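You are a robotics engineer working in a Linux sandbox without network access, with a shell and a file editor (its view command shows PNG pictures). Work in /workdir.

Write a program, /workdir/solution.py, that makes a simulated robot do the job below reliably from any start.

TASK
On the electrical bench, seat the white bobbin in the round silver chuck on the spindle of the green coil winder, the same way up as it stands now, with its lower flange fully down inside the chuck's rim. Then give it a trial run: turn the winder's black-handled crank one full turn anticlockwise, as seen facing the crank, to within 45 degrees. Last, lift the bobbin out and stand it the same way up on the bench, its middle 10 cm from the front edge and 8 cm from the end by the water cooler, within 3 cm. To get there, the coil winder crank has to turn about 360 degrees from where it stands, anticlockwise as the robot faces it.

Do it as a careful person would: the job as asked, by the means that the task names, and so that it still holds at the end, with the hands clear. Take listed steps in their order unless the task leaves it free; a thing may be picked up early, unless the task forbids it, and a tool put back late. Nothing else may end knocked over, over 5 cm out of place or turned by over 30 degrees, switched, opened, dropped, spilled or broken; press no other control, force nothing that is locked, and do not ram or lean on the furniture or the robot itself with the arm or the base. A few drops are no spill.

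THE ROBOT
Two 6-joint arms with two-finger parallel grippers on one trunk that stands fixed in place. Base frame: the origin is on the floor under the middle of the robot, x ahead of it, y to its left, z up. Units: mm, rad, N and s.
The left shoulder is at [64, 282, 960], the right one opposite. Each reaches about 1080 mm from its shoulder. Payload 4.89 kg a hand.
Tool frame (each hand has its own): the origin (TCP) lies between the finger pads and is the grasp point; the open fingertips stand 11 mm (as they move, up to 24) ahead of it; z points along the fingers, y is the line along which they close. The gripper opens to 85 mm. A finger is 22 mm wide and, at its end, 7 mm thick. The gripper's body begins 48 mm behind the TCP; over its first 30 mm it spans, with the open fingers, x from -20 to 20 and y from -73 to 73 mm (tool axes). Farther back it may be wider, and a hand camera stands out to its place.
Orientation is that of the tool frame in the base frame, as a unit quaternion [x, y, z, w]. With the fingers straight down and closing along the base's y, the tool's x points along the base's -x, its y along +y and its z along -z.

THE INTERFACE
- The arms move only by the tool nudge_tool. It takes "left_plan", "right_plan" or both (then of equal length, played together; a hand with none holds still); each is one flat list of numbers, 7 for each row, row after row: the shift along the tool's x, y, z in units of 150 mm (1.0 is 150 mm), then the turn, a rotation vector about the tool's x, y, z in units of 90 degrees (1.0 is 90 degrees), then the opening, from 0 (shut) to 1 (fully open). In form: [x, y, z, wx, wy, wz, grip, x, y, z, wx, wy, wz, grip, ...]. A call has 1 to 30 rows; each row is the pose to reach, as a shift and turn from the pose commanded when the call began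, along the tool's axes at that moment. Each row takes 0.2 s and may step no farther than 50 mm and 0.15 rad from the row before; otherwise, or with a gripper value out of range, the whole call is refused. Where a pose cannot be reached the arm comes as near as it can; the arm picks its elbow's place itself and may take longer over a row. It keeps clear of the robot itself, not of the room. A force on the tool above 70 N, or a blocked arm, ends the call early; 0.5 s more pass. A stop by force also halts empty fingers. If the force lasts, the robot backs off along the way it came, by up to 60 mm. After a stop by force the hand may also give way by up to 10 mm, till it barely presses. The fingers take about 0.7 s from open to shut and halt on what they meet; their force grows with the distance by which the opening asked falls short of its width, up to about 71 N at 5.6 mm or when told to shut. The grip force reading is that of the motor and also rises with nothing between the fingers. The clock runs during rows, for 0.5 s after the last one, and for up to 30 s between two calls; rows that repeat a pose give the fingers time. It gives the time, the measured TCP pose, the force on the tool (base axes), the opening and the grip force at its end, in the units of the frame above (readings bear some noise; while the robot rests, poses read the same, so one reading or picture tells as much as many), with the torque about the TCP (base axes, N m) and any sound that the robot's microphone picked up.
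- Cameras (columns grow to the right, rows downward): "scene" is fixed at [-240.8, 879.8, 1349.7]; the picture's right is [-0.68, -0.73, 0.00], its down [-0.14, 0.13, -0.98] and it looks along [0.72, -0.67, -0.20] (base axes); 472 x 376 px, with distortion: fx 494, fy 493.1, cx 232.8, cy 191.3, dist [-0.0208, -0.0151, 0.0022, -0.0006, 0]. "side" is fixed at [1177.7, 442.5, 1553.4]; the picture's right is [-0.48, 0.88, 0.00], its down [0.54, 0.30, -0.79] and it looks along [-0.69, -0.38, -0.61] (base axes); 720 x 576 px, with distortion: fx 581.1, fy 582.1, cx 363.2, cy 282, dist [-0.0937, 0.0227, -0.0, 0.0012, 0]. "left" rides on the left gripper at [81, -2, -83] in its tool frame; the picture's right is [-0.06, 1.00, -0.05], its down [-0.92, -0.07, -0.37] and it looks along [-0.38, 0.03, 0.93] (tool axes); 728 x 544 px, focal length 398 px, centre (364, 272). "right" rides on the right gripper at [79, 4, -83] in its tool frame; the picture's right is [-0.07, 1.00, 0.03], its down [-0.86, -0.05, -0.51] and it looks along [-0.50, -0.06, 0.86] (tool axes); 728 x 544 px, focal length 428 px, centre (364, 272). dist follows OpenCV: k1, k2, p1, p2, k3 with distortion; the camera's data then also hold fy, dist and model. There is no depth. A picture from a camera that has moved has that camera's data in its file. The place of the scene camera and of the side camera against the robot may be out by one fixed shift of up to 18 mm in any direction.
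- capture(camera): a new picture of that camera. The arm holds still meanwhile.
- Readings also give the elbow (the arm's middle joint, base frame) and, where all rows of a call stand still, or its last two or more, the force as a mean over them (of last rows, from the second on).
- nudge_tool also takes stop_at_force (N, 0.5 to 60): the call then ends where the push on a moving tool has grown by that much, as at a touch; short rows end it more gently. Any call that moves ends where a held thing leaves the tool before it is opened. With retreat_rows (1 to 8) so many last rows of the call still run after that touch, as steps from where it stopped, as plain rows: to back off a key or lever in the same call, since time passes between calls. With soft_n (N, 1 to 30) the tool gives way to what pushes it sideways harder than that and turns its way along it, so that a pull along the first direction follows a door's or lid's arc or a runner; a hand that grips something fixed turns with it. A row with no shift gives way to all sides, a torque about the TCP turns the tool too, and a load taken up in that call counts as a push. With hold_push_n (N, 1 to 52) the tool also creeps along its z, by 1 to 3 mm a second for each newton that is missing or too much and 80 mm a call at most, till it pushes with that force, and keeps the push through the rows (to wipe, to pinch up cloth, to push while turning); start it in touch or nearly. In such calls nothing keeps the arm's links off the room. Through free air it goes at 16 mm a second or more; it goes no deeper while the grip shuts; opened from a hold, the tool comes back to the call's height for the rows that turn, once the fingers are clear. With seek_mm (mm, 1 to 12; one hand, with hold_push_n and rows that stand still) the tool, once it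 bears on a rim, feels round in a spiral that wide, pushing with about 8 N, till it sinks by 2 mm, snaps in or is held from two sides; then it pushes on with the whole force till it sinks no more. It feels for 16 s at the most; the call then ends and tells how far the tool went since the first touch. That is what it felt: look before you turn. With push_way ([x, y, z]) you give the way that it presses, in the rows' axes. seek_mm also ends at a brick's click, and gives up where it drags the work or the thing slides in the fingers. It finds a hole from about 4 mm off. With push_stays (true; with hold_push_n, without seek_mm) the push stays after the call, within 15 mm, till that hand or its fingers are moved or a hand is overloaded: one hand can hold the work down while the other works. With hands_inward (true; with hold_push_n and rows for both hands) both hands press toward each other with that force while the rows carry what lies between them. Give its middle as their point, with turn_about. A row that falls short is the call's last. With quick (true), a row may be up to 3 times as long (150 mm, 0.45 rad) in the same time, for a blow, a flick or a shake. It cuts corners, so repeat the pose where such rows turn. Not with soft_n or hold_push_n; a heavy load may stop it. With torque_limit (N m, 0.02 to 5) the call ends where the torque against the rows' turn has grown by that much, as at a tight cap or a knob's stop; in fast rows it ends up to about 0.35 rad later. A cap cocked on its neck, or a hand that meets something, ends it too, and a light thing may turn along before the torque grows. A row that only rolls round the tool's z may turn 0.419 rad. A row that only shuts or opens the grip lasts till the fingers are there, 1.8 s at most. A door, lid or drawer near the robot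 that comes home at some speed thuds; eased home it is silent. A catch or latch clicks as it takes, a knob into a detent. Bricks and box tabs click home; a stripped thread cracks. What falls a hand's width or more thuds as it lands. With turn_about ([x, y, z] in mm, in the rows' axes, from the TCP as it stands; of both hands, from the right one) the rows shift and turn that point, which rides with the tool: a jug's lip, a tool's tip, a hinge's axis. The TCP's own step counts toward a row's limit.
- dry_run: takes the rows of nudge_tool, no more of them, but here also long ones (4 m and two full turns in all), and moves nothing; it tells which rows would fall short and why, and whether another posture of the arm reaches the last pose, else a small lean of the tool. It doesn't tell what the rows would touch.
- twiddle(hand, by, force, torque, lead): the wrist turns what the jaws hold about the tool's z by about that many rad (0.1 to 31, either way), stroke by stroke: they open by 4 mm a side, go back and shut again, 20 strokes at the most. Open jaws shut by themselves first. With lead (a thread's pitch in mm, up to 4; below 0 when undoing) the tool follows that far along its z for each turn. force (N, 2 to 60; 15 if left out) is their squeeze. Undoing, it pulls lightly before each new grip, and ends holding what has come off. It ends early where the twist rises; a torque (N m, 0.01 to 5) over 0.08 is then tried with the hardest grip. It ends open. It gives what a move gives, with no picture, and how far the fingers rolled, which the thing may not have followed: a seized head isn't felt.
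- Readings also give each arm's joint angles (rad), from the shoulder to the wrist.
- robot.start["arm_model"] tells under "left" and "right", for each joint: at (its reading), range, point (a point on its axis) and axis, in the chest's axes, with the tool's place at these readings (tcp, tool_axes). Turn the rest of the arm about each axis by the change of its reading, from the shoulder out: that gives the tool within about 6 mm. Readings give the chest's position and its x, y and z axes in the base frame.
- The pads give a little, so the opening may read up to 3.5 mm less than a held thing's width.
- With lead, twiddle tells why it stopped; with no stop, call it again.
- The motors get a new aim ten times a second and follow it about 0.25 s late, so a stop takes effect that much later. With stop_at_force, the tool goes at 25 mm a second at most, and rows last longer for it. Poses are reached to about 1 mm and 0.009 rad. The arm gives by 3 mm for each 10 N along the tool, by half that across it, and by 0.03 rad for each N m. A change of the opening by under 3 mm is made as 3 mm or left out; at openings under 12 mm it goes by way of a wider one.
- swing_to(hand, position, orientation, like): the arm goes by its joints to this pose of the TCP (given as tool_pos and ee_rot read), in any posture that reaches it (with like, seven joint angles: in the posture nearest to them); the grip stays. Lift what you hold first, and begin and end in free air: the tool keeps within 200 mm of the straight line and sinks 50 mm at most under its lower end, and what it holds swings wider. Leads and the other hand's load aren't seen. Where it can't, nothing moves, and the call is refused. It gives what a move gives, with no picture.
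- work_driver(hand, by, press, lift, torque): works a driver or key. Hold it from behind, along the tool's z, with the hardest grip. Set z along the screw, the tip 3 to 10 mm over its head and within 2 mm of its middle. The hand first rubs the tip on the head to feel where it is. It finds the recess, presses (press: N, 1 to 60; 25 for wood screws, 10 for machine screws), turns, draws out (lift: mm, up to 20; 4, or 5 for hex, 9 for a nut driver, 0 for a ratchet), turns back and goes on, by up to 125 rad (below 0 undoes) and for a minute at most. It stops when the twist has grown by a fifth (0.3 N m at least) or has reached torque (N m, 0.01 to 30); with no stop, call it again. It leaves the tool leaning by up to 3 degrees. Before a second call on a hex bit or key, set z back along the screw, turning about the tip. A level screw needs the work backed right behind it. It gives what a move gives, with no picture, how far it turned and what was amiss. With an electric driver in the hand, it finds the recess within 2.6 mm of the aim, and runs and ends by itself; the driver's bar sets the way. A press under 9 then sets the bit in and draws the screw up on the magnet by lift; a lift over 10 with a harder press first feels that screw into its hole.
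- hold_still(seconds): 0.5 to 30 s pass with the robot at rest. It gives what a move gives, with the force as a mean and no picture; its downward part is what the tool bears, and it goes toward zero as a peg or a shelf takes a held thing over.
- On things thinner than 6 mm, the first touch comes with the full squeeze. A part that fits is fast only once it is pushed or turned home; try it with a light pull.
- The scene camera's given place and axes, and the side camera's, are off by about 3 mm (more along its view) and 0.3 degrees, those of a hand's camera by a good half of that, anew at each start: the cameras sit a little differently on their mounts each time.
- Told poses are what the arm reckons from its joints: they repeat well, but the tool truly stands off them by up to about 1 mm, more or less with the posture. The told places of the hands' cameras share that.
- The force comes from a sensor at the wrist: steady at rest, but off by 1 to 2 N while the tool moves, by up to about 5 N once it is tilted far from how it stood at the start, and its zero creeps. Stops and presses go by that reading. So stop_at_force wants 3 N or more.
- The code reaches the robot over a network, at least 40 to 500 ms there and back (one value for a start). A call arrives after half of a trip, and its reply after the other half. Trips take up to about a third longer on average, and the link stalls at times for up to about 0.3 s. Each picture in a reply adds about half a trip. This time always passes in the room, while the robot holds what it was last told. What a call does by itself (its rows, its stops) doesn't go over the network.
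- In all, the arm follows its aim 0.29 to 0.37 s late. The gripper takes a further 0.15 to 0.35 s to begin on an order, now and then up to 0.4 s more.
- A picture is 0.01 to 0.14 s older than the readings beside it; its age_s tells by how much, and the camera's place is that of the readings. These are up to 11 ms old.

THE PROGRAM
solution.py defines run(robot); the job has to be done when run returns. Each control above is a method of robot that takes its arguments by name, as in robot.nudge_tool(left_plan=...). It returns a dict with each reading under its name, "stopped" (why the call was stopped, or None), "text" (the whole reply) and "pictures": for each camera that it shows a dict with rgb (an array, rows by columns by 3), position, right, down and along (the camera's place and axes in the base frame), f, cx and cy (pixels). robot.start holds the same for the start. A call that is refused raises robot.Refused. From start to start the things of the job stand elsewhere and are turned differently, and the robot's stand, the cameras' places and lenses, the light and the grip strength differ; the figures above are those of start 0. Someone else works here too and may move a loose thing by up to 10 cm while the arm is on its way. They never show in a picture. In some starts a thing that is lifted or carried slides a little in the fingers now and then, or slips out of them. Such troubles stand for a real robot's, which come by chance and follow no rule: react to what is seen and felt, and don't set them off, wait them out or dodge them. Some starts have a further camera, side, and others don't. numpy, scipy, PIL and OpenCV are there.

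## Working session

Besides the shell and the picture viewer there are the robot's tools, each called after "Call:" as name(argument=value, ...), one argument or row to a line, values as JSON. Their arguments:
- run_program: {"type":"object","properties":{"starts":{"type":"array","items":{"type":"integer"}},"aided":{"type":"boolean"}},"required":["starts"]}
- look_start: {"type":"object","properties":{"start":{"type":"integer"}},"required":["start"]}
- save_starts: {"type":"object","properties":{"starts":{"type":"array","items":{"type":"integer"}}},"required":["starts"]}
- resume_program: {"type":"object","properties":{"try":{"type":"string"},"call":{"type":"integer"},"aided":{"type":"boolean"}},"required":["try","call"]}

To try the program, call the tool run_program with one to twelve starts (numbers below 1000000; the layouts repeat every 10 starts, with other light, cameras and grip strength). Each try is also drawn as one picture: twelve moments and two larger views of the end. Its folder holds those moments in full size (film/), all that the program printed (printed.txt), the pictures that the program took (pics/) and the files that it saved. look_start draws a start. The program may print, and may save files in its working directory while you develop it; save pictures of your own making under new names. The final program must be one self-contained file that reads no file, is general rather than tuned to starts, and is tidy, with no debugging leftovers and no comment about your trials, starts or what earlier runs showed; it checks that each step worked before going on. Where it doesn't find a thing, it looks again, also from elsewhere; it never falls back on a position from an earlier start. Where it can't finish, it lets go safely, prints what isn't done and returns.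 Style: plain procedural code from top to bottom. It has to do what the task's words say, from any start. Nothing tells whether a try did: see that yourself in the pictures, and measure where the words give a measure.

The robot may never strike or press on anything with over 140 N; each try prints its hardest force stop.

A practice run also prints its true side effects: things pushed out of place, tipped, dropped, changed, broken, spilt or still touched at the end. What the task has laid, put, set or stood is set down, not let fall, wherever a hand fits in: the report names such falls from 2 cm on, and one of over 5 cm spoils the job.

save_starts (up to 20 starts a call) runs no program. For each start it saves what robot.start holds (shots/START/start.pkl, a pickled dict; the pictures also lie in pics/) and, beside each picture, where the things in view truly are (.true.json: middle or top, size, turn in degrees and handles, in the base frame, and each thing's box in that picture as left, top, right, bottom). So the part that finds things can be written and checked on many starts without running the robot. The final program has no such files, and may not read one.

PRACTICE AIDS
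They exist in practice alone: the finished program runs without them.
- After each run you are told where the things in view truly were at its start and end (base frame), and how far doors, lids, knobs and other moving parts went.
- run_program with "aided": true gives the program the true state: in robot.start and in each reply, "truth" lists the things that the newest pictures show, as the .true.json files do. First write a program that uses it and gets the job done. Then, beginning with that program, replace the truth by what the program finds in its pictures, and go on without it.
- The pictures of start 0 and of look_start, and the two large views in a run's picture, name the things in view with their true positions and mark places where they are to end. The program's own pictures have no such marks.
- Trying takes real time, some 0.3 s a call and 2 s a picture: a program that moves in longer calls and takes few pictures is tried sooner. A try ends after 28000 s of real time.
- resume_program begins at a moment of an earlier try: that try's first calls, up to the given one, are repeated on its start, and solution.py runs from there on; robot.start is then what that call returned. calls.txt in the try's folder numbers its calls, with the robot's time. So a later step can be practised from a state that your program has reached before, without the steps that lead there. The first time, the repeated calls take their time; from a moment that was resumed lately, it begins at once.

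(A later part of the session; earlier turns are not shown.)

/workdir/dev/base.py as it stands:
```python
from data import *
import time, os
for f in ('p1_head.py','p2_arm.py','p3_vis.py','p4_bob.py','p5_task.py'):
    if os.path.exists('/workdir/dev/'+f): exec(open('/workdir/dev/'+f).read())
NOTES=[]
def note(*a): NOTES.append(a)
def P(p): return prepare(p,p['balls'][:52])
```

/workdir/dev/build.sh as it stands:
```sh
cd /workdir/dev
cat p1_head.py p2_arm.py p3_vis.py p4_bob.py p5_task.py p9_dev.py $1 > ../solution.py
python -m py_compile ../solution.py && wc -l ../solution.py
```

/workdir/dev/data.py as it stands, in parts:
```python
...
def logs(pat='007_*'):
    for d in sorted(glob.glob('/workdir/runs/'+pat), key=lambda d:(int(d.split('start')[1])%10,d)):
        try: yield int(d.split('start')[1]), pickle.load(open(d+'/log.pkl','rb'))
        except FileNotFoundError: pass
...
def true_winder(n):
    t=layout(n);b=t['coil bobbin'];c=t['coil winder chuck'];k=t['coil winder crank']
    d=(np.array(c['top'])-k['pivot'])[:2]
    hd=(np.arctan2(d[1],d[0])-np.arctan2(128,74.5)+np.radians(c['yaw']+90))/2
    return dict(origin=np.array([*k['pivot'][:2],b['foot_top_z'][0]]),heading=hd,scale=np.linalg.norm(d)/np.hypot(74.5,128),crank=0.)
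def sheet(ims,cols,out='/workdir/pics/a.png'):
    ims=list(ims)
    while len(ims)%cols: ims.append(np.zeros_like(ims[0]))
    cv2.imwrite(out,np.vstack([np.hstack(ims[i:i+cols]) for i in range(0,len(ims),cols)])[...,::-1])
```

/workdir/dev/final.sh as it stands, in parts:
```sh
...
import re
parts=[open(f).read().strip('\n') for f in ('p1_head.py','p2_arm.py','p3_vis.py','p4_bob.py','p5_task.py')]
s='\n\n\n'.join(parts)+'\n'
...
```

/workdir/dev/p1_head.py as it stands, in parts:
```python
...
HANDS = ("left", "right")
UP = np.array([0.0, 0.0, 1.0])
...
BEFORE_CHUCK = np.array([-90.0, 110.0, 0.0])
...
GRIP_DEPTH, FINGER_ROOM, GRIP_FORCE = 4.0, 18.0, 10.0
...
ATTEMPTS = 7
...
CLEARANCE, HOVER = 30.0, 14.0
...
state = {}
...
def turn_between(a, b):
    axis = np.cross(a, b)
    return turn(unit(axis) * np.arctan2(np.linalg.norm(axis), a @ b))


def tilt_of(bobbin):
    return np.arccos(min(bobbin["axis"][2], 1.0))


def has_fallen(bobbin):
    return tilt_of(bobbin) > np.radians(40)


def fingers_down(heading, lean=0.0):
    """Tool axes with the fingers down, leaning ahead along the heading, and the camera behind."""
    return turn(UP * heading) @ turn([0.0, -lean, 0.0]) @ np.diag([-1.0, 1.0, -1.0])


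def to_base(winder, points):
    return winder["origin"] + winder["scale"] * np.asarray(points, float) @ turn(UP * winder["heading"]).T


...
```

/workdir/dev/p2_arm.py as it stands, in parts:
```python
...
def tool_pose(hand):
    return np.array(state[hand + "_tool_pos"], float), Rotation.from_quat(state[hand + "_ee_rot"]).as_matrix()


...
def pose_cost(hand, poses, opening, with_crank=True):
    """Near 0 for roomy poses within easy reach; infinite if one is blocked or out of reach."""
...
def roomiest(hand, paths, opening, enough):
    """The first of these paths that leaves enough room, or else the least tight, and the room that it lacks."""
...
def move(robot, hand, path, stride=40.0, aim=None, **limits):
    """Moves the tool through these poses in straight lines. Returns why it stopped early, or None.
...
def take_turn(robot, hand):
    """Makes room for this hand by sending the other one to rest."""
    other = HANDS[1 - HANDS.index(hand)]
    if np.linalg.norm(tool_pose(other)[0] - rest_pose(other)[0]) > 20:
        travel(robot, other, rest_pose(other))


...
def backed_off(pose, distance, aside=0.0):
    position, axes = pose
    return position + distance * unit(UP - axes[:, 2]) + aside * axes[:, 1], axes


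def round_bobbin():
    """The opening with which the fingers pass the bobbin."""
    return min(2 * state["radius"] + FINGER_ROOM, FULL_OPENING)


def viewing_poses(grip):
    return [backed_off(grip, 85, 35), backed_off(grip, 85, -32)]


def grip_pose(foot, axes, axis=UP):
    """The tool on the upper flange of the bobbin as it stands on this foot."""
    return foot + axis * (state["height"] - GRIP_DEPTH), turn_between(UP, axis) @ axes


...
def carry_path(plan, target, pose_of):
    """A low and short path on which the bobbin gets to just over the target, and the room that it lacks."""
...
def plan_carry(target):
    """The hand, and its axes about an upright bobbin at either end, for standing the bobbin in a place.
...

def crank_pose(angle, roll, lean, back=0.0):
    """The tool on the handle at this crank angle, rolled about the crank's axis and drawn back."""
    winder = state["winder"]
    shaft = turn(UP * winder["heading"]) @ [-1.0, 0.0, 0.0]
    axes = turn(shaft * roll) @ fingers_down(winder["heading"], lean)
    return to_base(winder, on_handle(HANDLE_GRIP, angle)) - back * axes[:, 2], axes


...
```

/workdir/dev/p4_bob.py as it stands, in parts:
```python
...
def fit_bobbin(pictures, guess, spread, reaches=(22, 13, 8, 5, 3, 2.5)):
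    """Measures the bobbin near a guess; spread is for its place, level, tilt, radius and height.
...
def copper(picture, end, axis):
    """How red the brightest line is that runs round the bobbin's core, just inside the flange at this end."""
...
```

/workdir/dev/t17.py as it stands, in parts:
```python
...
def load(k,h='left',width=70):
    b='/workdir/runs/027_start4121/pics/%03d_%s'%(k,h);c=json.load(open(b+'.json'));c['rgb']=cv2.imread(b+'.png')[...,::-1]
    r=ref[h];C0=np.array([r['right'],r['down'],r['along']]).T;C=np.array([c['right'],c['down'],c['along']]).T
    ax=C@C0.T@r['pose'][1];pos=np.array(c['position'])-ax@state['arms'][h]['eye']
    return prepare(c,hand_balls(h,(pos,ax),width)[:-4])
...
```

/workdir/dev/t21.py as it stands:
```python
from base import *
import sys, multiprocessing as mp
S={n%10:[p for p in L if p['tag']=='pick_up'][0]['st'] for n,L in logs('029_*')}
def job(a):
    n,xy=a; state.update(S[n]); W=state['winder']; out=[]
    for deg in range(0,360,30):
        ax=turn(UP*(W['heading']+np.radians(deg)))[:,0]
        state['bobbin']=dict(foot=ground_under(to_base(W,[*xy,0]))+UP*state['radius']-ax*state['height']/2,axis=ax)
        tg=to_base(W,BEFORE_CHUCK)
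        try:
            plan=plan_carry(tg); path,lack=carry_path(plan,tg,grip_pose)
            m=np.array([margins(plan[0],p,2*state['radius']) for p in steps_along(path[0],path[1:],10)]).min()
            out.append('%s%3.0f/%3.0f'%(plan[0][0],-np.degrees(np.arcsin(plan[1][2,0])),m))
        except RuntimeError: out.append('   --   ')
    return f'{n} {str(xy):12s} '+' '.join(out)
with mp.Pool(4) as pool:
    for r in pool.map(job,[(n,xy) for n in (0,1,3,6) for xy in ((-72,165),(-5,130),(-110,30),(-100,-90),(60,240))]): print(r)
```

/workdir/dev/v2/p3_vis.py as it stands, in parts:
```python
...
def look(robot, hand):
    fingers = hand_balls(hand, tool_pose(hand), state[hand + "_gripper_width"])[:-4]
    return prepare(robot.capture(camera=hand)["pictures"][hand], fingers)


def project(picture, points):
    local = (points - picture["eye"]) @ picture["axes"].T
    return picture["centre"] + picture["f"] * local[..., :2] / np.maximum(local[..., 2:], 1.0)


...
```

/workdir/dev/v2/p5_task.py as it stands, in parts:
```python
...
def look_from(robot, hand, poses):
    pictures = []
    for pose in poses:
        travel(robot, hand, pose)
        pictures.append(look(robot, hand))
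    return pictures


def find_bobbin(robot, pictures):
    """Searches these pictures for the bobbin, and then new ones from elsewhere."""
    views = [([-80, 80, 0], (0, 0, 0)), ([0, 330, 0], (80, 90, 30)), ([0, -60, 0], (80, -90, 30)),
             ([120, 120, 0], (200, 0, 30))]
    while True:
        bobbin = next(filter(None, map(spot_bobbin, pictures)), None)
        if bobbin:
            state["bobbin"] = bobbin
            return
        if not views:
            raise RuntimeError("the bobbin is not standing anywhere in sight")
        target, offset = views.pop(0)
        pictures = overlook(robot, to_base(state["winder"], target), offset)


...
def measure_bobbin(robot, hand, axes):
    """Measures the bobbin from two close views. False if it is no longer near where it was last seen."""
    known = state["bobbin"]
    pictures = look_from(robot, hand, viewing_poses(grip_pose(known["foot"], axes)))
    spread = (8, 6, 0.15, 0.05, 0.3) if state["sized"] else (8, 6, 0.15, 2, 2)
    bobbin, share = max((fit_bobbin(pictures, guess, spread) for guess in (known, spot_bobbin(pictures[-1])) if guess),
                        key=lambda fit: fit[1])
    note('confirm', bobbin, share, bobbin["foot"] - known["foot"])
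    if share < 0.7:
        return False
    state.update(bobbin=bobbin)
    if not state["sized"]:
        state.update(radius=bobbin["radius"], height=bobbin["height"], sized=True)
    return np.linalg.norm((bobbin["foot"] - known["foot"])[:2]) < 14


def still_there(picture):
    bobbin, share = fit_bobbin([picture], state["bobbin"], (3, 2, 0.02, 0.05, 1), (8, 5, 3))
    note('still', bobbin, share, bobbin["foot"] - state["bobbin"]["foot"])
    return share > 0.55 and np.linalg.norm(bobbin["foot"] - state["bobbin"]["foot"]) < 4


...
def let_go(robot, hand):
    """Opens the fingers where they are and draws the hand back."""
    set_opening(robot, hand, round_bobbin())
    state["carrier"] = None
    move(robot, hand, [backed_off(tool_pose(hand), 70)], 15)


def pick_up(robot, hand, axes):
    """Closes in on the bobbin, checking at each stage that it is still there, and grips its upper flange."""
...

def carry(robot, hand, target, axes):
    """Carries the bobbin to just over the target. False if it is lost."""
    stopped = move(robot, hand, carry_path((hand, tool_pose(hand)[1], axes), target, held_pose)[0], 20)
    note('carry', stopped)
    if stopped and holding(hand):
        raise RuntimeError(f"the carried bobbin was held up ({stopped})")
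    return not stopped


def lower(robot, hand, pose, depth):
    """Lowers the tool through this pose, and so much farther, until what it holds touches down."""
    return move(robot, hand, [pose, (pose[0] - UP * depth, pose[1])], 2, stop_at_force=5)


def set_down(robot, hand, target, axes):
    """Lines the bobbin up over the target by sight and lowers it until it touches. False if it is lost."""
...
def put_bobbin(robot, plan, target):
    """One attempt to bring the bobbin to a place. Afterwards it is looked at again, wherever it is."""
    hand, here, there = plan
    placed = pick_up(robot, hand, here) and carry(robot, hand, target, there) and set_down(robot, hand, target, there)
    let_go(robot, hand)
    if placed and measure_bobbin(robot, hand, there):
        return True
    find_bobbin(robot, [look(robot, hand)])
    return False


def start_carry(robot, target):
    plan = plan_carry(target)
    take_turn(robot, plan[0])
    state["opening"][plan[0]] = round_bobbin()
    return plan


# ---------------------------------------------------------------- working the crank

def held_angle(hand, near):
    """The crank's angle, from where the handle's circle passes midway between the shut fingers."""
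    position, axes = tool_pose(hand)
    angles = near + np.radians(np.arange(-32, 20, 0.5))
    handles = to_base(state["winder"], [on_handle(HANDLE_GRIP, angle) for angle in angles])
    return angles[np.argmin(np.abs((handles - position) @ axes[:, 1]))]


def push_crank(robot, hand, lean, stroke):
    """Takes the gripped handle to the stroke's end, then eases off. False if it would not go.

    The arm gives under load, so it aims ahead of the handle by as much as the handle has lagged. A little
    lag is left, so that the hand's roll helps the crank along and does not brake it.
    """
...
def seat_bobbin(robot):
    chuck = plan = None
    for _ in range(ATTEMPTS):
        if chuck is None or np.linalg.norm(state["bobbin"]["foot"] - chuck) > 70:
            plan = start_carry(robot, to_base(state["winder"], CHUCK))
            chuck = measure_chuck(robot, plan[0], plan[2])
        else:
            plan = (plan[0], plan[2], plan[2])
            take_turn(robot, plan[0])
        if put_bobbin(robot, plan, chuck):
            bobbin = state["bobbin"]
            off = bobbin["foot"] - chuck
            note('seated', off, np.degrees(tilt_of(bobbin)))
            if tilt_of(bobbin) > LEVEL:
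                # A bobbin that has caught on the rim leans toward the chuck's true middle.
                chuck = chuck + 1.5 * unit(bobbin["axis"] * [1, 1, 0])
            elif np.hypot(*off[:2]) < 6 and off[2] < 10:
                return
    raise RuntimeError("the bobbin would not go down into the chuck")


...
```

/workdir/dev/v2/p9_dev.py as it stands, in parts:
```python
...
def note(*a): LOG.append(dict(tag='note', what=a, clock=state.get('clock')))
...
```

```bash
cd /workdir/dev && cp v2/p2_arm.py . && cat > ed.py <<'E'
def sub(f,*pairs):
    s=open(f).read()
    for a,b in pairs:
        assert s.count(a)==1,(f,a,s.count(a)); s=s.replace(a,b)
    open(f,'w').write(s)
E
python - <<'E'
from ed import sub
sub('p2_arm.py',('''def crank_pose(''','''def plan_righting():
    """The hand and its path for taking the fallen bobbin by its top flange and raising it in front of the chuck.

    The hand swings over from the top's side to the foot's. What it lacks of a right angle, the bobbin's
    own weight makes up once its foot is on the bench.
    """
    winder, axis, options = state["winder"], state["bobbin"]["axis"], []
    first = grip_pose(state["bobbin"]["foot"], np.eye(3), axis)[0]
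    last = to_base(winder, BEFORE_CHUCK) + UP * (np.hypot(state["radius"], state["height"]) + HOVER)
    leans, headings = np.radians(np.arange(-9, 64, 9)), winder["heading"] + np.radians(np.arange(-120, 121, 20))
    for hand, side in itertools.product(HANDS, (1, -1)):
        grips = [(lean, (first, fingers_down(np.arctan2(*(side * axis[1::-1])), -side * lean))) for lean in leans]
        ends = [(lean, (last, fingers_down(heading, side * lean))) for lean in leans[4:] for heading in headings]
        grips = [(pose_cost(hand, [grip, backed_off(grip, 30), *viewing_poses(grip)], round_bobbin()), lean, grip)
                 for lean, grip in grips]
        ends = [(pose_cost(hand, [(last - UP * CLEARANCE, end[1]), backed_off(end, 70)], round_bobbin()), lean, end)
                for lean, end in ends]
        for (cost, lean, grip), (end_cost, end_lean, end) in itertools.product(grips, ends):
            tilt = tilt_of(state["bobbin"]) - lean - end_lean
            if np.isfinite(cost + end_cost) and abs(tilt) < np.radians(39):
                twist = Rotation.from_matrix(grip[1].T @ end[1]).magnitude()
                options.append((cost + end_cost + 6 * tilt ** 2 + 0.5 * twist, hand, grip, end))
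    for _, hand, grip, end in sorted(options, key=lambda option: option[0])[:60]:
        arches = [[np.append(place[:2], max(first[2] + rise, last[2])) for place in (first, last)]
                  for rise in (CLEARANCE, 70, 130)]
        path, lack = roomiest(hand, [[grip, (up, grip[1]), (between, grip[1]), (over, end[1]), end]
                                     for up, over in arches for between in (over, up)], 2 * state["radius"], 12)
        if lack < 11:
            return hand, path
    raise RuntimeError("no hand can stand the fallen bobbin up again")


def crank_pose('''))
sub('p5_task.py',('''        bobbin = next(filter(None, map(spot_bobbin, pictures)), None)
        if bobbin:
            state["bobbin"] = bobbin
            return
''','''        for spot, picture in itertools.product((spot_bobbin, spot_fallen), pictures):
            bobbin = spot(picture)
            if bobbin:
                state["bobbin"] = bobbin
                return
'''),('the bobbin is not standing anywhere in sight','the bobbin is nowhere in sight'),
('''    pictures = look_from(robot, hand, viewing_poses(grip_pose(known["foot"], axes)))
''','''    grip = grip_pose(known["foot"], axes, known["axis"] if has_fallen(known) else UP)
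    pictures = look_from(robot, hand, viewing_poses(grip))
'''),
('''def still_there(''','''def find_foot(robot):
    """Tells the fallen bobbin's ends apart by the ring of copper wire at its foot. False if that is not clear."""
    foot, axis = state["bobbin"]["foot"], state["bobbin"]["axis"]
    options = []
    for hand, side, lean, back in itertools.product(HANDS, (1, -1), np.radians([-40, -20, 0, 20]), (50, 80)):
        pose = foot + axis * state["height"] / 2, fingers_down(np.arctan2(side * axis[0], -side * axis[1]), lean)
        poses = [*viewing_poses(pose), backed_off(pose, back)]
        options.append((pose_cost(hand, poses, round_bobbin()) + back / 30 + lean ** 2, hand, poses))
    cost, hand, poses = min(options, key=lambda option: option[0])
    if not np.isfinite(cost):
        raise RuntimeError("no hand can get a close look at the fallen bobbin")
    ready_hand(robot, hand)
    pictures = look_from(robot, hand, poses)
    bobbin, share = fit_bobbin(pictures, state["bobbin"], (8, 6, 0.15, 0.7, 1))
    ends = [(bobbin["foot"], bobbin["axis"]), (bobbin["foot"] + bobbin["axis"] * bobbin["height"], -bobbin["axis"])]
    redness = [copper(pictures[-1], *end) for end in ends]
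    bobbin["foot"], bobbin["axis"] = ends[np.argmax(redness)]
    note('foot', bobbin, share, 1000 * np.array(redness))
    state["bobbin"] = bobbin
    return share > 0.7 and max(redness) > 1.5 * min(redness)


def still_there('''),
('''def start_carry(robot, target):
    plan = plan_carry(target)
    take_turn(robot, plan[0])
    state["opening"][plan[0]] = round_bobbin()
    return plan
''','''def start_carry(robot, target):
    plan = plan_carry(target)
    ready_hand(robot, plan[0])
    return plan


def right_bobbin(robot):
    """Stands the bobbin back on its foot if it has fallen over."""
    for _ in range(ATTEMPTS):
        if not has_fallen(state["bobbin"]):
            return
        if find_foot(robot):
            hand, path = plan_righting()
            ready_hand(robot, hand)
            axes = turn_between(state["bobbin"]["axis"], UP) @ path[0][1]
            note('right', hand, path[0][1][:, 2], path[-1][1][:, 2], path[1][0][2] - path[0][0][2])
            if pick_up(robot, hand, axes) and carry(robot, hand, path[1:]):
                lower(robot, hand, path[-1], CLEARANCE)
            let_go(robot, hand)
        find_bobbin(robot, [])
    raise RuntimeError("the fallen bobbin could not be stood up again")
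'''),
('''def carry(robot, hand, target, axes):
    """Carries the bobbin to just over the target. False if it is lost."""
    stopped = move(robot, hand, carry_path((hand, tool_pose(hand)[1], axes), target, held_pose)[0], 20)
''','''def carry(robot, hand, path):
    """Carries the bobbin along a path. False if it is lost."""
    stopped = move(robot, hand, path, 20)
'''),
('''    placed = pick_up(robot, hand, here) and carry(robot, hand, target, there) and set_down(robot, hand, target, there)
''','''    placed = (pick_up(robot, hand, here)
              and carry(robot, hand, carry_path((hand, tool_pose(hand)[1], there), target, held_pose)[0])
              and set_down(robot, hand, target, there))
'''),
('''    for _ in range(ATTEMPTS):
        if chuck is None''','''    for _ in range(ATTEMPTS):
        right_bobbin(robot)
        if chuck is None'''),
('''            take_turn(robot, plan[0])
        if put''','''            ready_hand(robot, plan[0])
        if put'''),
('''    for _ in range(ATTEMPTS):
        if put_bobbin(robot, start_carry''','''    for _ in range(ATTEMPTS):
        right_bobbin(robot)
        if put_bobbin(robot, start_carry'''))
sub('p2_arm.py',('''def viewing_poses(''','''def ready_hand(robot, hand):
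    take_turn(robot, hand)
    state["opening"][hand] = round_bobbin()


def viewing_poses('''))
sub('t21.py',("plan=plan_carry(tg); path,lack=carry_path(plan,tg,grip_pose)","plan=plan_righting(); path=plan[1]"),("-np.degrees(np.arcsin(plan[1][2,0]))","np.degrees(np.arccos((path[-1][1]@path[0][1].T@ax)[2]-1e-9))"),("Pool(4)","Pool(2)"))
E
time OMP_NUM_THREADS=1 python t21.py
```

```text
0 (-72, 165)   l 18/ 13 l 36/  6 l  0/  9 l 27/  6 l 18/ 10 l  0/ 16 l  0/ 17 l  0/ 16 l  9/ 10 l 27/  6 l 27/  6 l 36/  6
0 (-5, 130)       --       --       --       --       --    l  0/ 11 l  0/ 11    --       --       --       --       --   
0 (-110, 30)      --       --       --    l  0/ 17 l  0/ 16 l  0/ 18 l  0/ 12 l  0/ 15 l  0/ 11    --       --       --   
0 (-100, -90)     --       --       --       --    r  0/ 16 l  0/ 17 l  0/ 12 l  0/ 10    --       --       --       --   
0 (60, 240)       --    l 36/  6 l 27/  6 l  0/ 14 l 18/  7 l 27/  6    --       --       --    l 27/  6    --       --   
1 (-72, 165)   l  9/ 11    --       --       --       --    l  0/  6 l  9/ 12 l  9/ 12    --       --       --       --   
1 (-5, 130)       --       --       --       --       --    l  0/  9 l 18/  6    --       --       --       --       --   
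1 (-110, 30)      --       --       --    l  0/ 10 l  0/ 10 l  9/ 14 l  0/ 12 l  0/ 13    --       --       --       --   
1 (-100, -90)     --    l 36/  4 l 36/  6 l 36/  8 l  0/ 10 r  0/  8 l  0/ 12 l  0/  5 l  9/  5    --       --       --   
1 (60, 240)       --       --       --    l 36/ 11    --       --       --       --       --       --       --       --   
3 (-72, 165)   l 36/  6    --       --       --       --    r  0/ 13 l  0/ 12 l  0/ 13    --       --       --       --   
3 (-5, 130)       --       --       --       --       --    r  0/  7 l 27/  6    --       --       --       --       --   
3 (-110, 30)      --       --       --    l  0/ 13 r  0/ 13 l  9/ 13 l  0/ 15 l  0/  8    --       --       --       --   
3 (-100, -90)     --       --       --       --    r  0/  3 l  0/ 12 l  0/ 15 l  0/  8 r  0/  6    --       --       --   
3 (60, 240)       --       --       --    l  0/  9    --       --       --       --       --       --       --       --   
6 (-72, 165)   l 27/  8    --       --       --       --    r  0/  6 l  0/ 12 l  0/ 14    --       --       --       --   
6 (-5, 130)       --       --       --       --       --    r  0/  6 l  0/  7    --       --       --       --       --   
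6 (-110, 30)      --       --       --    l  0/ 14 r  0/ 12 l  0/ 14 l  0/ 16 l  0/ 11    --       --       --       --   
6 (-100, -90)     --       --       --       --    r  0/  6 l  0/ 13 l  0/ 16 l  0/ 11 r  9/  6    --       --       --   
6 (60, 240)       --       --       --    l  0/ 10    --       --       --       --       --       --       --       --   
real	0m37.778s
user	1m7.375s
sys	0m0.166s
```

```bash
cd /workdir/dev && python - <<'E'
from ed import sub
sub('p2_arm.py',('''    """The tool on the upper flange of the bobbin as it stands on this foot."""
    return foot + axis * (state["height"] - GRIP_DEPTH), turn_between(UP, axis) @ axes
''','''    """The tool on the bobbin's top flange. If the bobbin lies, the fingertips keep back from the bench."""
    axes = turn_between(UP, axis) @ axes
    return foot + axis * (state["height"] - GRIP_DEPTH) - 10 * (1 - axis[2]) * axes[:, 2], axes
'''),
('''    winder, axis, options = state["winder"], state["bobbin"]["axis"], []
    first = grip_pose(state["bobbin"]["foot"], np.eye(3), axis)[0]
''','''    winder, foot, axis, options = state["winder"], state["bobbin"]["foot"], state["bobbin"]["axis"], []
'''),
('''        grips = [(lean, (first, fingers_down(np.arctan2(*(side * axis[1::-1])), -side * lean))) for lean in leans]
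''','''        along, fall = np.arctan2(side * axis[1], side * axis[0]), tilt_of(state["bobbin"])
        grips = [(lean, grip_pose(foot, fingers_down(along, side * (fall - lean)), axis)) for lean in leans]
'''),('tilt = tilt_of(state["bobbin"]) - lean','tilt = fall - lean'),
('max(first[2] + rise, last[2])) for place in (first, last)]','max(grip[0][2] + rise, last[2])) for place in (grip[0], last)]'))
E
time OMP_NUM_THREADS=1 python t21.py | sed 's/\/ *[0-9-]*//g; s/   --   / -- /g'
```

```text
0 (-72, 165)   l 18 l  9 l  9 l  9 l  9 l  0 l  0 l  0 l  9 l 18 l 27 l 18
0 (-5, 130)     --   --   --   --   --  l  0 l  0  --   --   --   --   -- 
0 (-110, 30)    --   --   --  l  0 l  0 l  0 l  0 l  0 l  0  --   --   -- 
0 (-100, -90)   --   --   --   --  r  0 l  0 l  0 l  0  --   --   --   -- 
0 (60, 240)     --  l 36 l 18 l  0 l  9 l 18  --   --   --  l  9  --   -- 
1 (-72, 165)   l 18 l 18 l 18 l  9 l  9 l  0 l  9 l  9 l  9 l  9 l 18 l 18
1 (-5, 130)     --   --   --   --   --  l  9 l 18  --   --   --   --   -- 
1 (-110, 30)    --   --   --  l  0 l  0 l  9 l  9 l  0  --   --   --   -- 
1 (-100, -90)   --  l 36 l 36 l 36 l  0 l  9 r  9 l  0 l  0 l  0  --   -- 
1 (60, 240)     --   --  l 36 l 36  --  l  9  --   --   --  l 18  --   -- 
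3 (-72, 165)   l 36 l 36 l 18 l  9 l  9 l  0 l  0 l  0 l  9 l 27 l 36 l 36
3 (-5, 130)     --   --   --   --   --  l  0 l  0  --   --   --   --   -- 
3 (-110, 30)    --   --   --  l  0 r  0 l  0 l  0 l  0  --   --   --   -- 
3 (-100, -90)   --  r 36  --   --  r  0 l  0 l  0 l  0 r  0 r  0  --   -- 
3 (60, 240)     --   --   --  l  0 l 18 l 18  --   --   --   --   --   -- 
6 (-72, 165)   l 27 l 18 l  9 l  9 l  9 l  0 l  0 l  0 l  9 r 18 r 27 l 27
6 (-5, 130)     --   --   --   --   --  l  0 l  0  --   --   --   --   -- 
6 (-110, 30)    --   --   --  l  0 r  0 l  0 l  0 l  0  --   --   --   -- 
6 (-100, -90)   --  r 36  --   --  r  0 l  0 l  0 l  0 r  0 r  9  --   -- 
6 (60, 240)     --  l 27 l 18 l  0 l 18 l  9  --   --   --  l 18  --   -- 
real	0m35.230s
user	1m3.180s
sys	0m0.146s
```

```bash
cd /workdir/dev && cat > f4.py <<'E'

# practice only: lay the bobbin on its side first, and stop once it is seated
_survey = survey
def survey(robot):
    _survey(robot)
    W = state['winder']; rng = np.random.default_rng(int(np.asarray(robot.start['pictures']['left']['rgb']).sum()))
    for _ in range(50):
        d = rng.choice([180, 160, 205, 125, 90, -90, -50, 0, 35, -125]); s = 1 if abs(d) <= 90 else -1
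        h1 = W['heading'] + np.radians(d if s > 0 else d - 180 * np.sign(d))
        end = to_base(W, [rng.uniform(-100, -72), rng.uniform(110, 170), 0]) + UP * 60, fingers_down(h1, np.radians(-40 if s > 0 else 33))
        lean = np.radians(36 if s > 0 else -42)
        def cost(h):
            g = grip_pose(state['bobbin']['foot'], fingers_down(h, lean))
            return pose_cost('left', [g, *viewing_poses(g), (end[0] - UP * 28, end[1]), (g[0] + UP * 40, fingers_down(h))], round_bobbin()) + 0.1 * abs(h - h1)
        h0 = min(W['heading'] + np.radians(np.arange(-100, 101, 10)), key=cost)
        if cost(h0) < 4: break
    ready_hand(robot, 'left')
    for _ in range(3):
        if pick_up(robot, 'left', fingers_down(h0, lean)): break
    p = tool_pose('left')[0] + UP * 40
    if not move(robot, 'left', [(p, tool_pose('left')[1]), (p, fingers_down(h0)), (end[0] + UP * 15, fingers_down(h1)), end], 20):
        lower(robot, 'left', end, 40)
    let_go(robot, 'left'); note('laid', float(d))
    find_bobbin(robot, [look(robot, 'left')])
def turn_crank(robot): pass
def stand_bobbin(robot): pass
E
sh build.sh f4.py
cat > t22.py <<'E'
from base import *
import sys
for n,L in logs(sys.argv[1]):
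    out=[]; last=None
    for i,p in enumerate(L):
        b=p.get('truth',{}).get('coil bobbin')
        if b and b['tilt']!=last: last=b['tilt']; out.append(f'[{i} tilt {last}]')
        if p['tag']=='note':
            w=p['what']
            if w[0]=='laid': out.append('laid %.0f'%w[1])
            if w[0]=='fallen': out.append('fallen %.2f'%w[2])
            if w[0]=='foot': out.append('foot %.2f %s dir %.0f'%(w[2],w[3].round(),np.degrees(np.arctan2(*w[1]['axis'][1::-1])-true_winder(n)['heading'])))
            if w[0]=='right': out.append('right %s %.0f/%.0f'%(w[1][0],*np.degrees(np.arccos([-w[2][2],-w[3][2]]))))
            if w[0] in('confirm','still') and tilt_of(w[1])>.6: out.append('%s %.2f'%(w[0],w[2]))
            if w[0]=='seated': out.append('seated')
        if p['tag']=='move' and p['stopped']: out.append('LOST' if 'left the tool' in p['stopped'] else 'stop%.0f'%np.linalg.norm(p['force']))
    print(n,' '.join(out))
E
```

```text
1268 ../solution.py
```

Call:
run_program(
  starts=[154,177,160,31040,42151,64373],
  aided=true,
)

```text
start 154: the program ran to its end; ended at 180 s after 97 calls; force stops 0; side effects: none; picture: runs/033_start154/film.png
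truly, at the start (base frame, mm): coil bobbin middle [682.0, 184.0, 829.0], turned 106.0 degrees; coil winder chuck top [828.0, 101.0, 855.0], turned -89.0 degrees; coil winder crank middle [738.0, -16.0, 918.0], turned to -0.0 degrees (shut 0.0, open 360.0); cartridge fuse middle [709.0, 308.0, 844.0], turned -125.0 degrees; cartridge fuse middle [709.0, 390.0, 844.0], turned -89.0 degrees; cartridge fuse middle [708.0, 443.0, 844.0], turned -89.0 degrees; cartridge fuse middle [708.0, 495.0, 844.0], turned -89.0 degrees; fuse tester test button middle [851.0, 450.0, 852.0], slid to -0.0 (shut 0.0, open 4.0); coil winder spindle middle [828.0, 101.0, 853.0], turned to -0.0 degrees (shut 0.0, open 360.0); coil winder zero button middle [810.0, -15.0, 945.0], slid to -0.0 (shut 0.0, open 4.0); electrical bench pliers drawer middle [702.0, 388.0, 682.0], slid to 59.9 (shut 0.0, open 313.0); coil winder supply spool middle [905.0, 130.0, 853.0], turned to 0.0 degrees (shut 0.0, open 360.0)
truly, at the end (base frame, mm): coil bobbin middle [695.0, 137.0, 835.0], turned 115.0 degrees; coil winder chuck top [828.0, 101.0, 855.0], turned -89.0 degrees; coil winder crank middle [738.0, -16.0, 918.0], turned to -0.0 degrees (shut 0.0, open 360.0)
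truly, parts that move: coil winder crank turns from 0 (shut) to 360 (open) degrees: -0 at the start, -0 to -0 on the way, -0 at the end; fuse tester test button slides from 0 (shut) to 4 (open) mm: -0 at the start, -0 to -0 on the way, -0 at the end; coil winder spindle turns from 0 (shut) to 360 (open) degrees: -0 at the start, -0 to -0 on the way, -0 at the end; coil winder zero button slides from 0 (shut) to 4 (open) mm: -0 at the start, -0 to -0 on the way, -0 at the end; electrical bench pliers drawer slides from 0 (shut) to 313 (open) mm: 59.9 at the start, 59.9 to 59.9 on the way, 59.9 at the end; coil winder supply spool turns from 0 (shut) to 360 (open) degrees: 0 at the start, 0 to 0 on the way, 0 at the end; electrical bench bobbins drawer slides from 0 (shut) to 313 (open) mm: 0 at the start, 0 to 0 on the way, 0 at the end
Not done: seat the bobbin in the chuck; turn the crank; stand the bobbin on the bench; see that the crank has stayed at one turn. Reason: the fallen bobbin could not be stood up again

start 177: the program ran to its end; ended at 242 s after 116 calls; force stops 0; side effects: none; picture: runs/033_start177/film.png
truly, at the start (base frame, mm): coil bobbin middle [721.0, 265.0, 847.0], turned 128.0 degrees; coil winder chuck top [807.0, 141.0, 872.0], turned -86.0 degrees; coil winder crank middle [722.0, 19.0, 935.0], turned to -0.0 degrees (shut 0.0, open 360.0); cartridge fuse middle [659.0, 349.0, 861.0], turned -67.0 degrees; cartridge fuse middle [672.0, 426.0, 861.0], turned -86.0 degrees; cartridge fuse middle [669.0, 478.0, 861.0], turned -86.0 degrees; cartridge fuse middle [665.0, 529.0, 861.0], turned -86.0 degrees; fuse tester test button middle [812.0, 493.0, 869.0], slid to -0.0 (shut 0.0, open 4.0); coil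 winder zero button middle [795.0, 24.0, 962.0], slid to -0.0 (shut 0.0, open 4.0); coil winder spindle middle [807.0, 141.0, 870.0], turned to -0.0 degrees (shut 0.0, open 360.0); coil winder supply spool middle [882.0, 175.0, 869.0], turned to 0.0 degrees (shut 0.0, open 360.0); electrical bench pliers drawer middle [665.0, 423.0, 698.0], slid to 60.2 (shut 0.0, open 315.0)
truly, at the end (base frame, mm): coil bobbin middle [655.0, 112.0, 847.0], turned -124.0 degrees; coil winder chuck top [807.0, 141.0, 872.0], turned -86.0 degrees; coil winder crank middle [722.0, 19.0, 935.0], turned to -0.0 degrees (shut 0.0, open 360.0)
truly, parts that move: coil winder crank turns from 0 (shut) to 360 (open) degrees: -0 at the start, -0 to -0 on the way, -0 at the end; fuse tester test button slides from 0 (shut) to 4 (open) mm: -0 at the start, -0 to -0 on the way, -0 at the end; coil winder zero button slides from 0 (shut) to 4 (open) mm: -0 at the start, -0 to -0 on the way, -0 at the end; coil winder spindle turns from 0 (shut) to 360 (open) degrees: -0 at the start, -0 to -0 on the way, -0 at the end; coil winder supply spool turns from 0 (shut) to 360 (open) degrees: 0 at the start, 0 to 0 on the way, 0 at the end; electrical bench pliers drawer slides from 0 (shut) to 315 (open) mm: 60.2 at the start, 60.2 to 60.2 on the way, 60.2 at the end; electrical bench bobbins drawer slides from 0 (shut) to 315 (open) mm: 0 at the start, 0 to 0 on the way, 0 at the end
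Not done: seat the bobbin in the chuck; turn the crank; stand the bobbin on the bench; see that the crank has stayed at one turn. Reason: the fallen bobbin could not be stood up again

start 160: the program ran to its end; ended at 194 s after 88 calls; force stops 0; side effects: none; picture: runs/033_start160/film.png
truly, at the start (base frame, mm): coil bobbin middle [783.0, 302.0, 929.0], turned -149.0 degrees; coil winder chuck top [814.0, 151.0, 958.0], turned -86.0 degrees; coil winder crank middle [720.0, 16.0, 1028.0], turned to -0.0 degrees (shut 0.0, open 360.0); coil winder zero button middle [801.0, 22.0, 1058.0], slid to -0.0 (shut 0.0, open 4.0)
truly, at the end (base frame, mm): coil bobbin middle [813.0, 151.0, 981.0], turned 159.0 degrees; coil winder chuck top [814.0, 151.0, 958.0], turned -86.0 degrees; coil winder crank middle [720.0, 16.0, 1028.0], turned to 0.0 degrees (shut 0.0, open 360.0)
truly, parts that move: coil winder crank turns from 0 (shut) to 360 (open) degrees: -0 at the start, -0 to -0 on the way, 0 at the end; coil winder zero button slides from 0 (shut) to 4 (open) mm: -0 at the start, -0 to -0 on the way, -0 at the end; coil winder spindle turns from 0 (shut) to 360 (open) degrees: -0 at the start, -0 to -0 on the way, 0 at the end; coil winder supply spool turns from 0 (shut) to 360 (open) degrees: 0 at the start, 0 to 0 on the way, 0 at the end; fuse tester test button slides from 0 (shut) to 4 (open) mm: -0 at the start, -0 to -0 on the way, -0 at the end; electrical bench pliers drawer slides from 0 (shut) to 348 (open) mm: 0 at the start, 0 to 0 on the way, 0 at the end; electrical bench bobbins drawer slides from 0 (shut) to 348 (open) mm: 0 at the start, 0 to 0 on the way, 0 at the end

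start 31040: the program ran to its end; ended at 178 s after 97 calls; force stops 0; side effects: none; picture: runs/033_start31040/film.png
truly, at the start (base frame, mm): coil bobbin middle [783.0, 302.0, 929.0], turned -149.0 degrees; coil winder chuck top [814.0, 151.0, 958.0], turned -86.0 degrees; coil winder crank middle [720.0, 16.0, 1028.0], turned to -0.0 degrees (shut 0.0, open 360.0); cartridge fuse middle [683.0, 373.0, 944.0], turned -60.0 degrees; cartridge fuse middle [663.0, 467.0, 944.0], turned -86.0 degrees; cartridge fuse middle [659.0, 522.0, 944.0], turned -86.0 degrees; cartridge fuse middle [655.0, 577.0, 944.0], turned -86.0 degrees; coil winder zero button middle [801.0, 22.0, 1058.0], slid to -0.0 (shut 0.0, open 4.0); coil winder spindle middle [814.0, 151.0, 956.0], turned to -0.0 degrees (shut 0.0, open 360.0)
truly, at the end (base frame, mm): coil bobbin middle [640.0, 147.0, 936.0], turned -177.0 degrees; coil winder chuck top [814.0, 151.0, 958.0], turned -86.0 degrees; coil winder crank middle [720.0, 16.0, 1028.0], turned to -0.0 degrees (shut 0.0, open 360.0)
truly, parts that move: coil winder crank turns from 0 (shut) to 360 (open) degrees: -0 at the start, -0 to -0 on the way, -0 at the end; coil winder zero button slides from 0 (shut) to 4 (open) mm: -0 at the start, -0 to -0 on the way, -0 at the end; coil winder spindle turns from 0 (shut) to 360 (open) degrees: -0 at the start, -0 to -0 on the way, -0 at the end; coil winder supply spool turns from 0 (shut) to 360 (open) degrees: 0 at the start, 0 to 0 on the way, 0 at the end; fuse tester test button slides from 0 (shut) to 4 (open) mm: -0 at the start, -0 to -0 on the way, -0 at the end; electrical bench pliers drawer slides from 0 (shut) to 348 (open) mm: 0 at the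 start, 0 to 0 on the way, 0 at the end; electrical bench bobbins drawer slides from 0 (shut) to 348 (open) mm: 0 at the start, 0 to 0 on the way, 0 at the end
Not done: seat the bobbin in the chuck; turn the crank; stand the bobbin on the bench; see that the crank has stayed at one turn. Reason: the fallen bobbin could not be stood up again

start 42151: the program ran to its end; ended at 195 s after 102 calls; force stops 0; side effects: none; picture: runs/033_start42151/film.png
truly, at the start (base frame, mm): coil bobbin middle [723.0, 106.0, 830.0], turned 111.0 degrees; coil winder chuck top [762.0, -44.0, 855.0], turned -142.0 degrees; coil winder crank middle [616.0, -42.0, 917.0], turned to -0.0 degrees (shut 0.0, open 360.0); coil winder zero button middle [661.0, -99.0, 943.0], slid to -0.0 (shut 0.0, open 4.0)
truly, at the end (base frame, mm): coil bobbin middle [704.0, 95.0, 834.0], turned -118.0 degrees; coil winder chuck top [762.0, -44.0, 855.0], turned -142.0 degrees; coil winder crank middle [616.0, -42.0, 917.0], turned to -0.0 degrees (shut 0.0, open 360.0)
truly, parts that move: coil winder crank turns from 0 (shut) to 360 (open) degrees: -0 at the start, -0 to -0 on the way, -0 at the end; coil winder zero button slides from 0 (shut) to 4 (open) mm: -0 at the start, -0 to -0 on the way, -0 at the end; coil winder spindle turns from 0 (shut) to 360 (open) degrees: -0 at the start, -0 to -0 on the way, -0 at the end; coil winder supply spool turns from 0 (shut) to 360 (open) degrees: 0 at the start, 0 to 0 on the way, 0 at the end; fuse tester test button slides from 0 (shut) to 4 (open) mm: -0 at the start, -0 to -0 on the way, -0 at the end; electrical bench pliers drawer slides from 0 (shut) to 309 (open) mm: 48.2 at the start, 48.2 to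 48.2 on the way, 48.2 at the end; electrical bench bobbins drawer slides from 0 (shut) to 309 (open) mm: 0 at the start, 0 to 0 on the way, 0 at the end
Not done: seat the bobbin in the chuck; turn the crank; stand the bobbin on the bench; see that the crank has stayed at one turn. Reason: the fallen bobbin could not be stood up again

start 64373: the program ran to its end; ended at 331 s after 189 calls; force stops 0; side effects: none; picture: runs/033_start64373/film.png
truly, at the start (base frame, mm): coil bobbin middle [746.0, 114.0, 806.0], turned 136.0 degrees; coil winder chuck top [950.0, 101.0, 832.0], turned -84.0 degrees; coil winder crank middle [873.0, -19.0, 893.0], turned to -0.0 degrees (shut 0.0, open 360.0); cartridge fuse middle [815.0, 323.0, 821.0], turned -84.0 degrees
truly, at the end (base frame, mm): coil bobbin middle [797.0, 78.0, 812.0], turned 132.0 degrees; coil winder chuck top [950.0, 101.0, 832.0], turned -84.0 degrees; coil winder crank middle [873.0, -19.0, 893.0], turned to -0.0 degrees (shut 0.0, open 360.0)
truly, parts that move: coil winder crank turns from 0 (shut) to 360 (open) degrees: -0 at the start, -0 to -0 on the way, -0 at the end; coil winder spindle turns from 0 (shut) to 360 (open) degrees: -0 at the start, -0 to -0 on the way, -0 at the end; coil winder zero button slides from 0 (shut) to 4 (open) mm: -0 at the start, -0 to -0 on the way, -0 at the end; coil winder supply spool turns from 0 (shut) to 360 (open) degrees: 0 at the start, 0 to 0 on the way, 0 at the end; electrical bench pliers drawer slides from 0 (shut) to 303 (open) mm: 48.1 at the start, 48.1 to 48.1 on the way, 48.1 at the end; fuse tester test button slides from 0 (shut) to 4 (open) mm: -0 at the start, -0 to -0 on the way, -0 at the end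; electrical bench bobbins drawer slides from 0 (shut) to 303 (open) mm: 0 at the start, 0 to 0 on the way, 0 at the end
Not done: seat the bobbin in the chuck; turn the crank; stand the bobbin on the bench; see that the crank has stayed at one turn. Reason: the bobbin would not go down into the chuck
```

```bash
cd /workdir/dev && python t22.py '033_*'
```

```text
160 [2 tilt 0] stop2 laid 180 [26 tilt 90] fallen 0.69 fallen 1.00 foot 0.79 [147. 202.] dir -180 fallen 1.00 foot 0.75 [208. 137.] dir -180 right l 36/54 confirm 0.99 still 0.95 still 0.76 stop5 [79 tilt 0] [108 tilt 1] stop2 [114 tilt 0] seated
31040 [2 tilt 0] stop2 laid 90 [26 tilt 90] fallen 0.85 foot 0.71 [216. 246.] dir -91 fallen 1.00 foot 0.72 [205. 239.] dir -91 fallen 1.00 foot 0.69 [186. 252.] dir -90 fallen 1.00 foot 0.72 [211. 232.] dir -90 fallen 1.00 foot 0.71 [206. 241.] dir -91 fallen 1.00 foot 0.71 [210. 236.] dir -90 fallen 1.00 foot 0.72 [226. 223.] dir 89 fallen 1.00
42151 [2 tilt 0] stop2 laid 205 [26 tilt 90] fallen 0.60 fallen 0.98 foot 0.75 [249. 223.] dir 204 fallen 0.97 foot 0.75 [246. 242.] dir 24 fallen 0.99 foot 0.73 [237. 243.] dir 24 fallen 1.00 foot 0.74 [220. 267.] dir 204 fallen 0.98 foot 0.75 [200. 252.] dir 204 fallen 0.97 foot 0.72 [219. 282.] dir 204 fallen 0.98 foot 0.75 [273. 203.] dir 204 fallen 0.97
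64373 [2 tilt 0] laid 35 [26 tilt 90] fallen 0.97 foot 0.76 [112. 122.] dir -143 fallen 1.00 foot 0.77 [107. 157.] dir -143 fallen 1.00 foot 0.78 [144. 144.] dir -144 fallen 1.00 foot 0.75 [130. 132.] dir -143 fallen 1.00 foot 0.72 [124. 166.] dir -143 fallen 1.00 foot 0.79 [115. 154.] dir -143 fallen 1.00 foot 0.77 [148. 156.] dir -144 fallen 1.00
154 [2 tilt 0] stop2 laid 205 [26 tilt 90] fallen 0.97 foot 0.72 [102. 137.] dir -156 fallen 0.99 foot 0.71 [ 99. 119.] dir -156 fallen 0.99 foot 0.74 [ 94. 115.] dir -156 fallen 0.99 foot 0.77 [115. 126.] dir -156 fallen 1.00 foot 0.75 [109. 104.] dir 24 fallen 0.96 foot 0.74 [105.  99.] dir 24 fallen 1.00 foot 0.71 [87. 92.] dir -156 fallen 0.97
177 [2 tilt 0] stop1 laid 205 [26 tilt 90] fallen 0.64 fallen 1.00 foot 0.78 [ 97. 136.] dir -155 fallen 1.00 foot 0.76 [ 99. 147.] dir -156 fallen 1.00 foot 0.77 [ 99. 140.] dir -156 fallen 0.96 foot 0.80 [101. 127.] dir -155 fallen 0.96 foot 0.77 [118. 127.] dir -155 fallen 0.97 foot 0.79 [ 96. 132.] dir -155 fallen 0.96 foot 0.76 [ 93. 163.] dir -155 right l 45/45 confirm 0.93 still 0.85 still 0.68 stop2 [154 tilt 0]
```

```bash
cd /workdir/dev && cat > t23.py <<'E'
from base import *
import sys
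ims=[]
for n,L in logs(sys.argv[1]):
    i=next(i for i,p in enumerate(L) if p['tag']=='note' and p['what'][0]=='foot'); b=L[i]['what'][1]; p=L[i-1]
    u,v=project(P(p),b['foot']+b['axis']*b['height']/2).astype(int)
    im=cv2.resize(np.asarray(p['rgb'])[v-105:v+105,u-105:u+105],(420,420),interpolation=cv2.INTER_CUBIC); cv2.putText(im,str(n),(4,16),0,.5,(255,0,0)); ims.append(im)
sheet(ims,3,'/tmp/a.png')
E
python t23.py '033_*'
```

```text
(no output)
```

View /tmp/a.png

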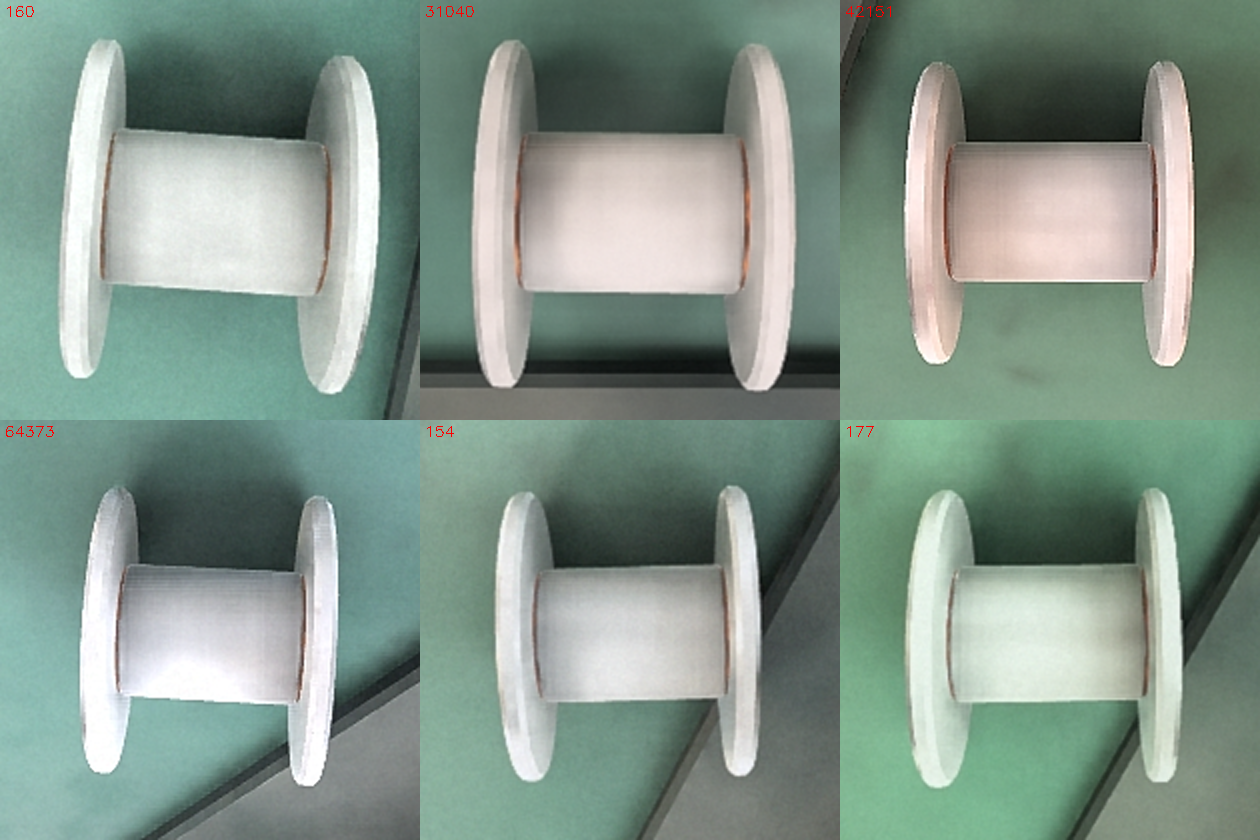

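```bash
cd /workdir/dev && python - <<'E'
from base import *
for n,L in logs('033_start64373'):
    print(' '.join('%d:%s%s'%(i,p['what'][0],'' if p['what'][0] not in('bobbin','confirm','fallen','still') else '(%.0f°,%.2f)'%(np.degrees(tilt_of(p['what'][1])),np.max(p['what'][2]))) for i,p in enumerate(L) if p['tag']=='note'))
for n,L in logs('033_*'):
    i=next(i for i,p in enumerate(L) if p['tag']=='note' and p['what'][0]=='foot'); print(n,L[i-1]['truth']['coil bobbin'])
E
python - <<'E'
import json,glob
t={}
for f in glob.glob('/workdir/shots/*/pics/*.true.json'):
    for x in json.load(open(f))['things']: t.setdefault(x['name'],set()).add(x.get('tilt'))
print(t)
E
```

```text
4:winder 5:crank 6:corner 7:bobbin(0°,1.00) 13:bobbin(0°,0.99) 14:confirm(0°,1.00) 17:still(1°,0.95) 20:still(1°,0.95) 21:grip 25:laid 27:bobbin(0°,0.00) 28:fallen(88°,0.97) 35:foot 40:bobbin(5°,0.57) 41:bobbin(3°,0.87) 49:chuck 54:bobbin(1°,0.29) 55:confirm(9°,0.29) 58:bobbin(2°,0.33) 59:fallen(92°,1.00) 66:foot 71:bobbin(5°,0.53) 72:bobbin(4°,0.87) 80:chuck 85:bobbin(1°,0.25) 86:confirm(13°,0.27) 89:bobbin(5°,0.38) 90:fallen(92°,1.00) 97:foot 102:bobbin(3°,0.57) 103:bobbin(3°,0.83) 111:chuck 116:bobbin(0°,0.26) 117:confirm(12°,0.22) 120:bobbin(6°,0.35) 121:fallen(92°,1.00) 128:foot 133:bobbin(6°,0.52) 134:bobbin(3°,0.84) 142:chuck 147:bobbin(1°,0.27) 148:confirm(13°,0.21) 151:bobbin(1°,0.36) 152:fallen(92°,1.00) 159:foot 164:bobbin(5°,0.57) 165:bobbin(4°,0.87) 173:chuck 178:bobbin(1°,0.40) 179:confirm(14°,0.24) 182:bobbin(4°,0.37) 183:fallen(92°,1.00) 190:foot 195:bobbin(5°,0.55) 196:bobbin(3°,0.88) 204:chuck 209:bobbin(4°,0.41) 210:confirm(17°,0.23) 213:bobbin(1°,0.36) 214:fallen(92°,1.00) 221:foot 226:bobbin(6°,0.60) 227:bobbin(3°,0.85) 235:chuck 240:bobbin(2°,0.26) 241:confirm(13°,0.20) 244:bobbin(6°,0.38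) 245:fallen(92°,1.00) 248:cpu
160 {'name': 'coil bobbin', 'centre': [653.0, 120.0, 936.0], 'size': [58.0, 58.0, 45.0], 'yaw': 94.0, 'tilt': 90, 'foot_top_z': [897.0, 975.0]}
31040 {'name': 'coil bobbin', 'centre': [640.0, 147.0, 936.0], 'size': [58.0, 58.0, 45.0], 'yaw': -177.0, 'tilt': 90, 'foot_top_z': [898.0, 974.0]}
42151 {'name': 'coil bobbin', 'centre': [704.0, 95.0, 834.0], 'size': [51.0, 51.0, 41.0], 'yaw': -118.0, 'tilt': 90, 'foot_top_z': [806.0, 863.0]}
64373 {'name': 'coil bobbin', 'centre': [797.0, 78.0, 812.0], 'size': [50.0, 50.0, 38.0], 'yaw': 132.0, 'tilt': 90, 'foot_top_z': [782.0, 843.0]}
154 {'name': 'coil bobbin', 'centre': [695.0, 137.0, 835.0], 'size': [52.0, 52.0, 40.0], 'yaw': 115.0, 'tilt': 90, 'foot_top_z': [803.0, 867.0]}
177 {'name': 'coil bobbin', 'centre': [666.0, 162.0, 852.0], 'size': [53.0, 53.0, 42.0], 'yaw': -62.0, 'tilt': 90, 'foot_top_z': [821.0, 883.0]}
{'coil bobbin': {0}, 'coil winder chuck': {None}, 'coil winder crank': {None}, 'cartridge fuse': {0}, 'fuse tester test button': {None}, 'coil winder zero button': {None}, 'coil winder spindle': {None}, 'coil winder supply spool': {None}, 'electrical bench top': {None}, 'electrical bench pliers drawer': {None}}
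```

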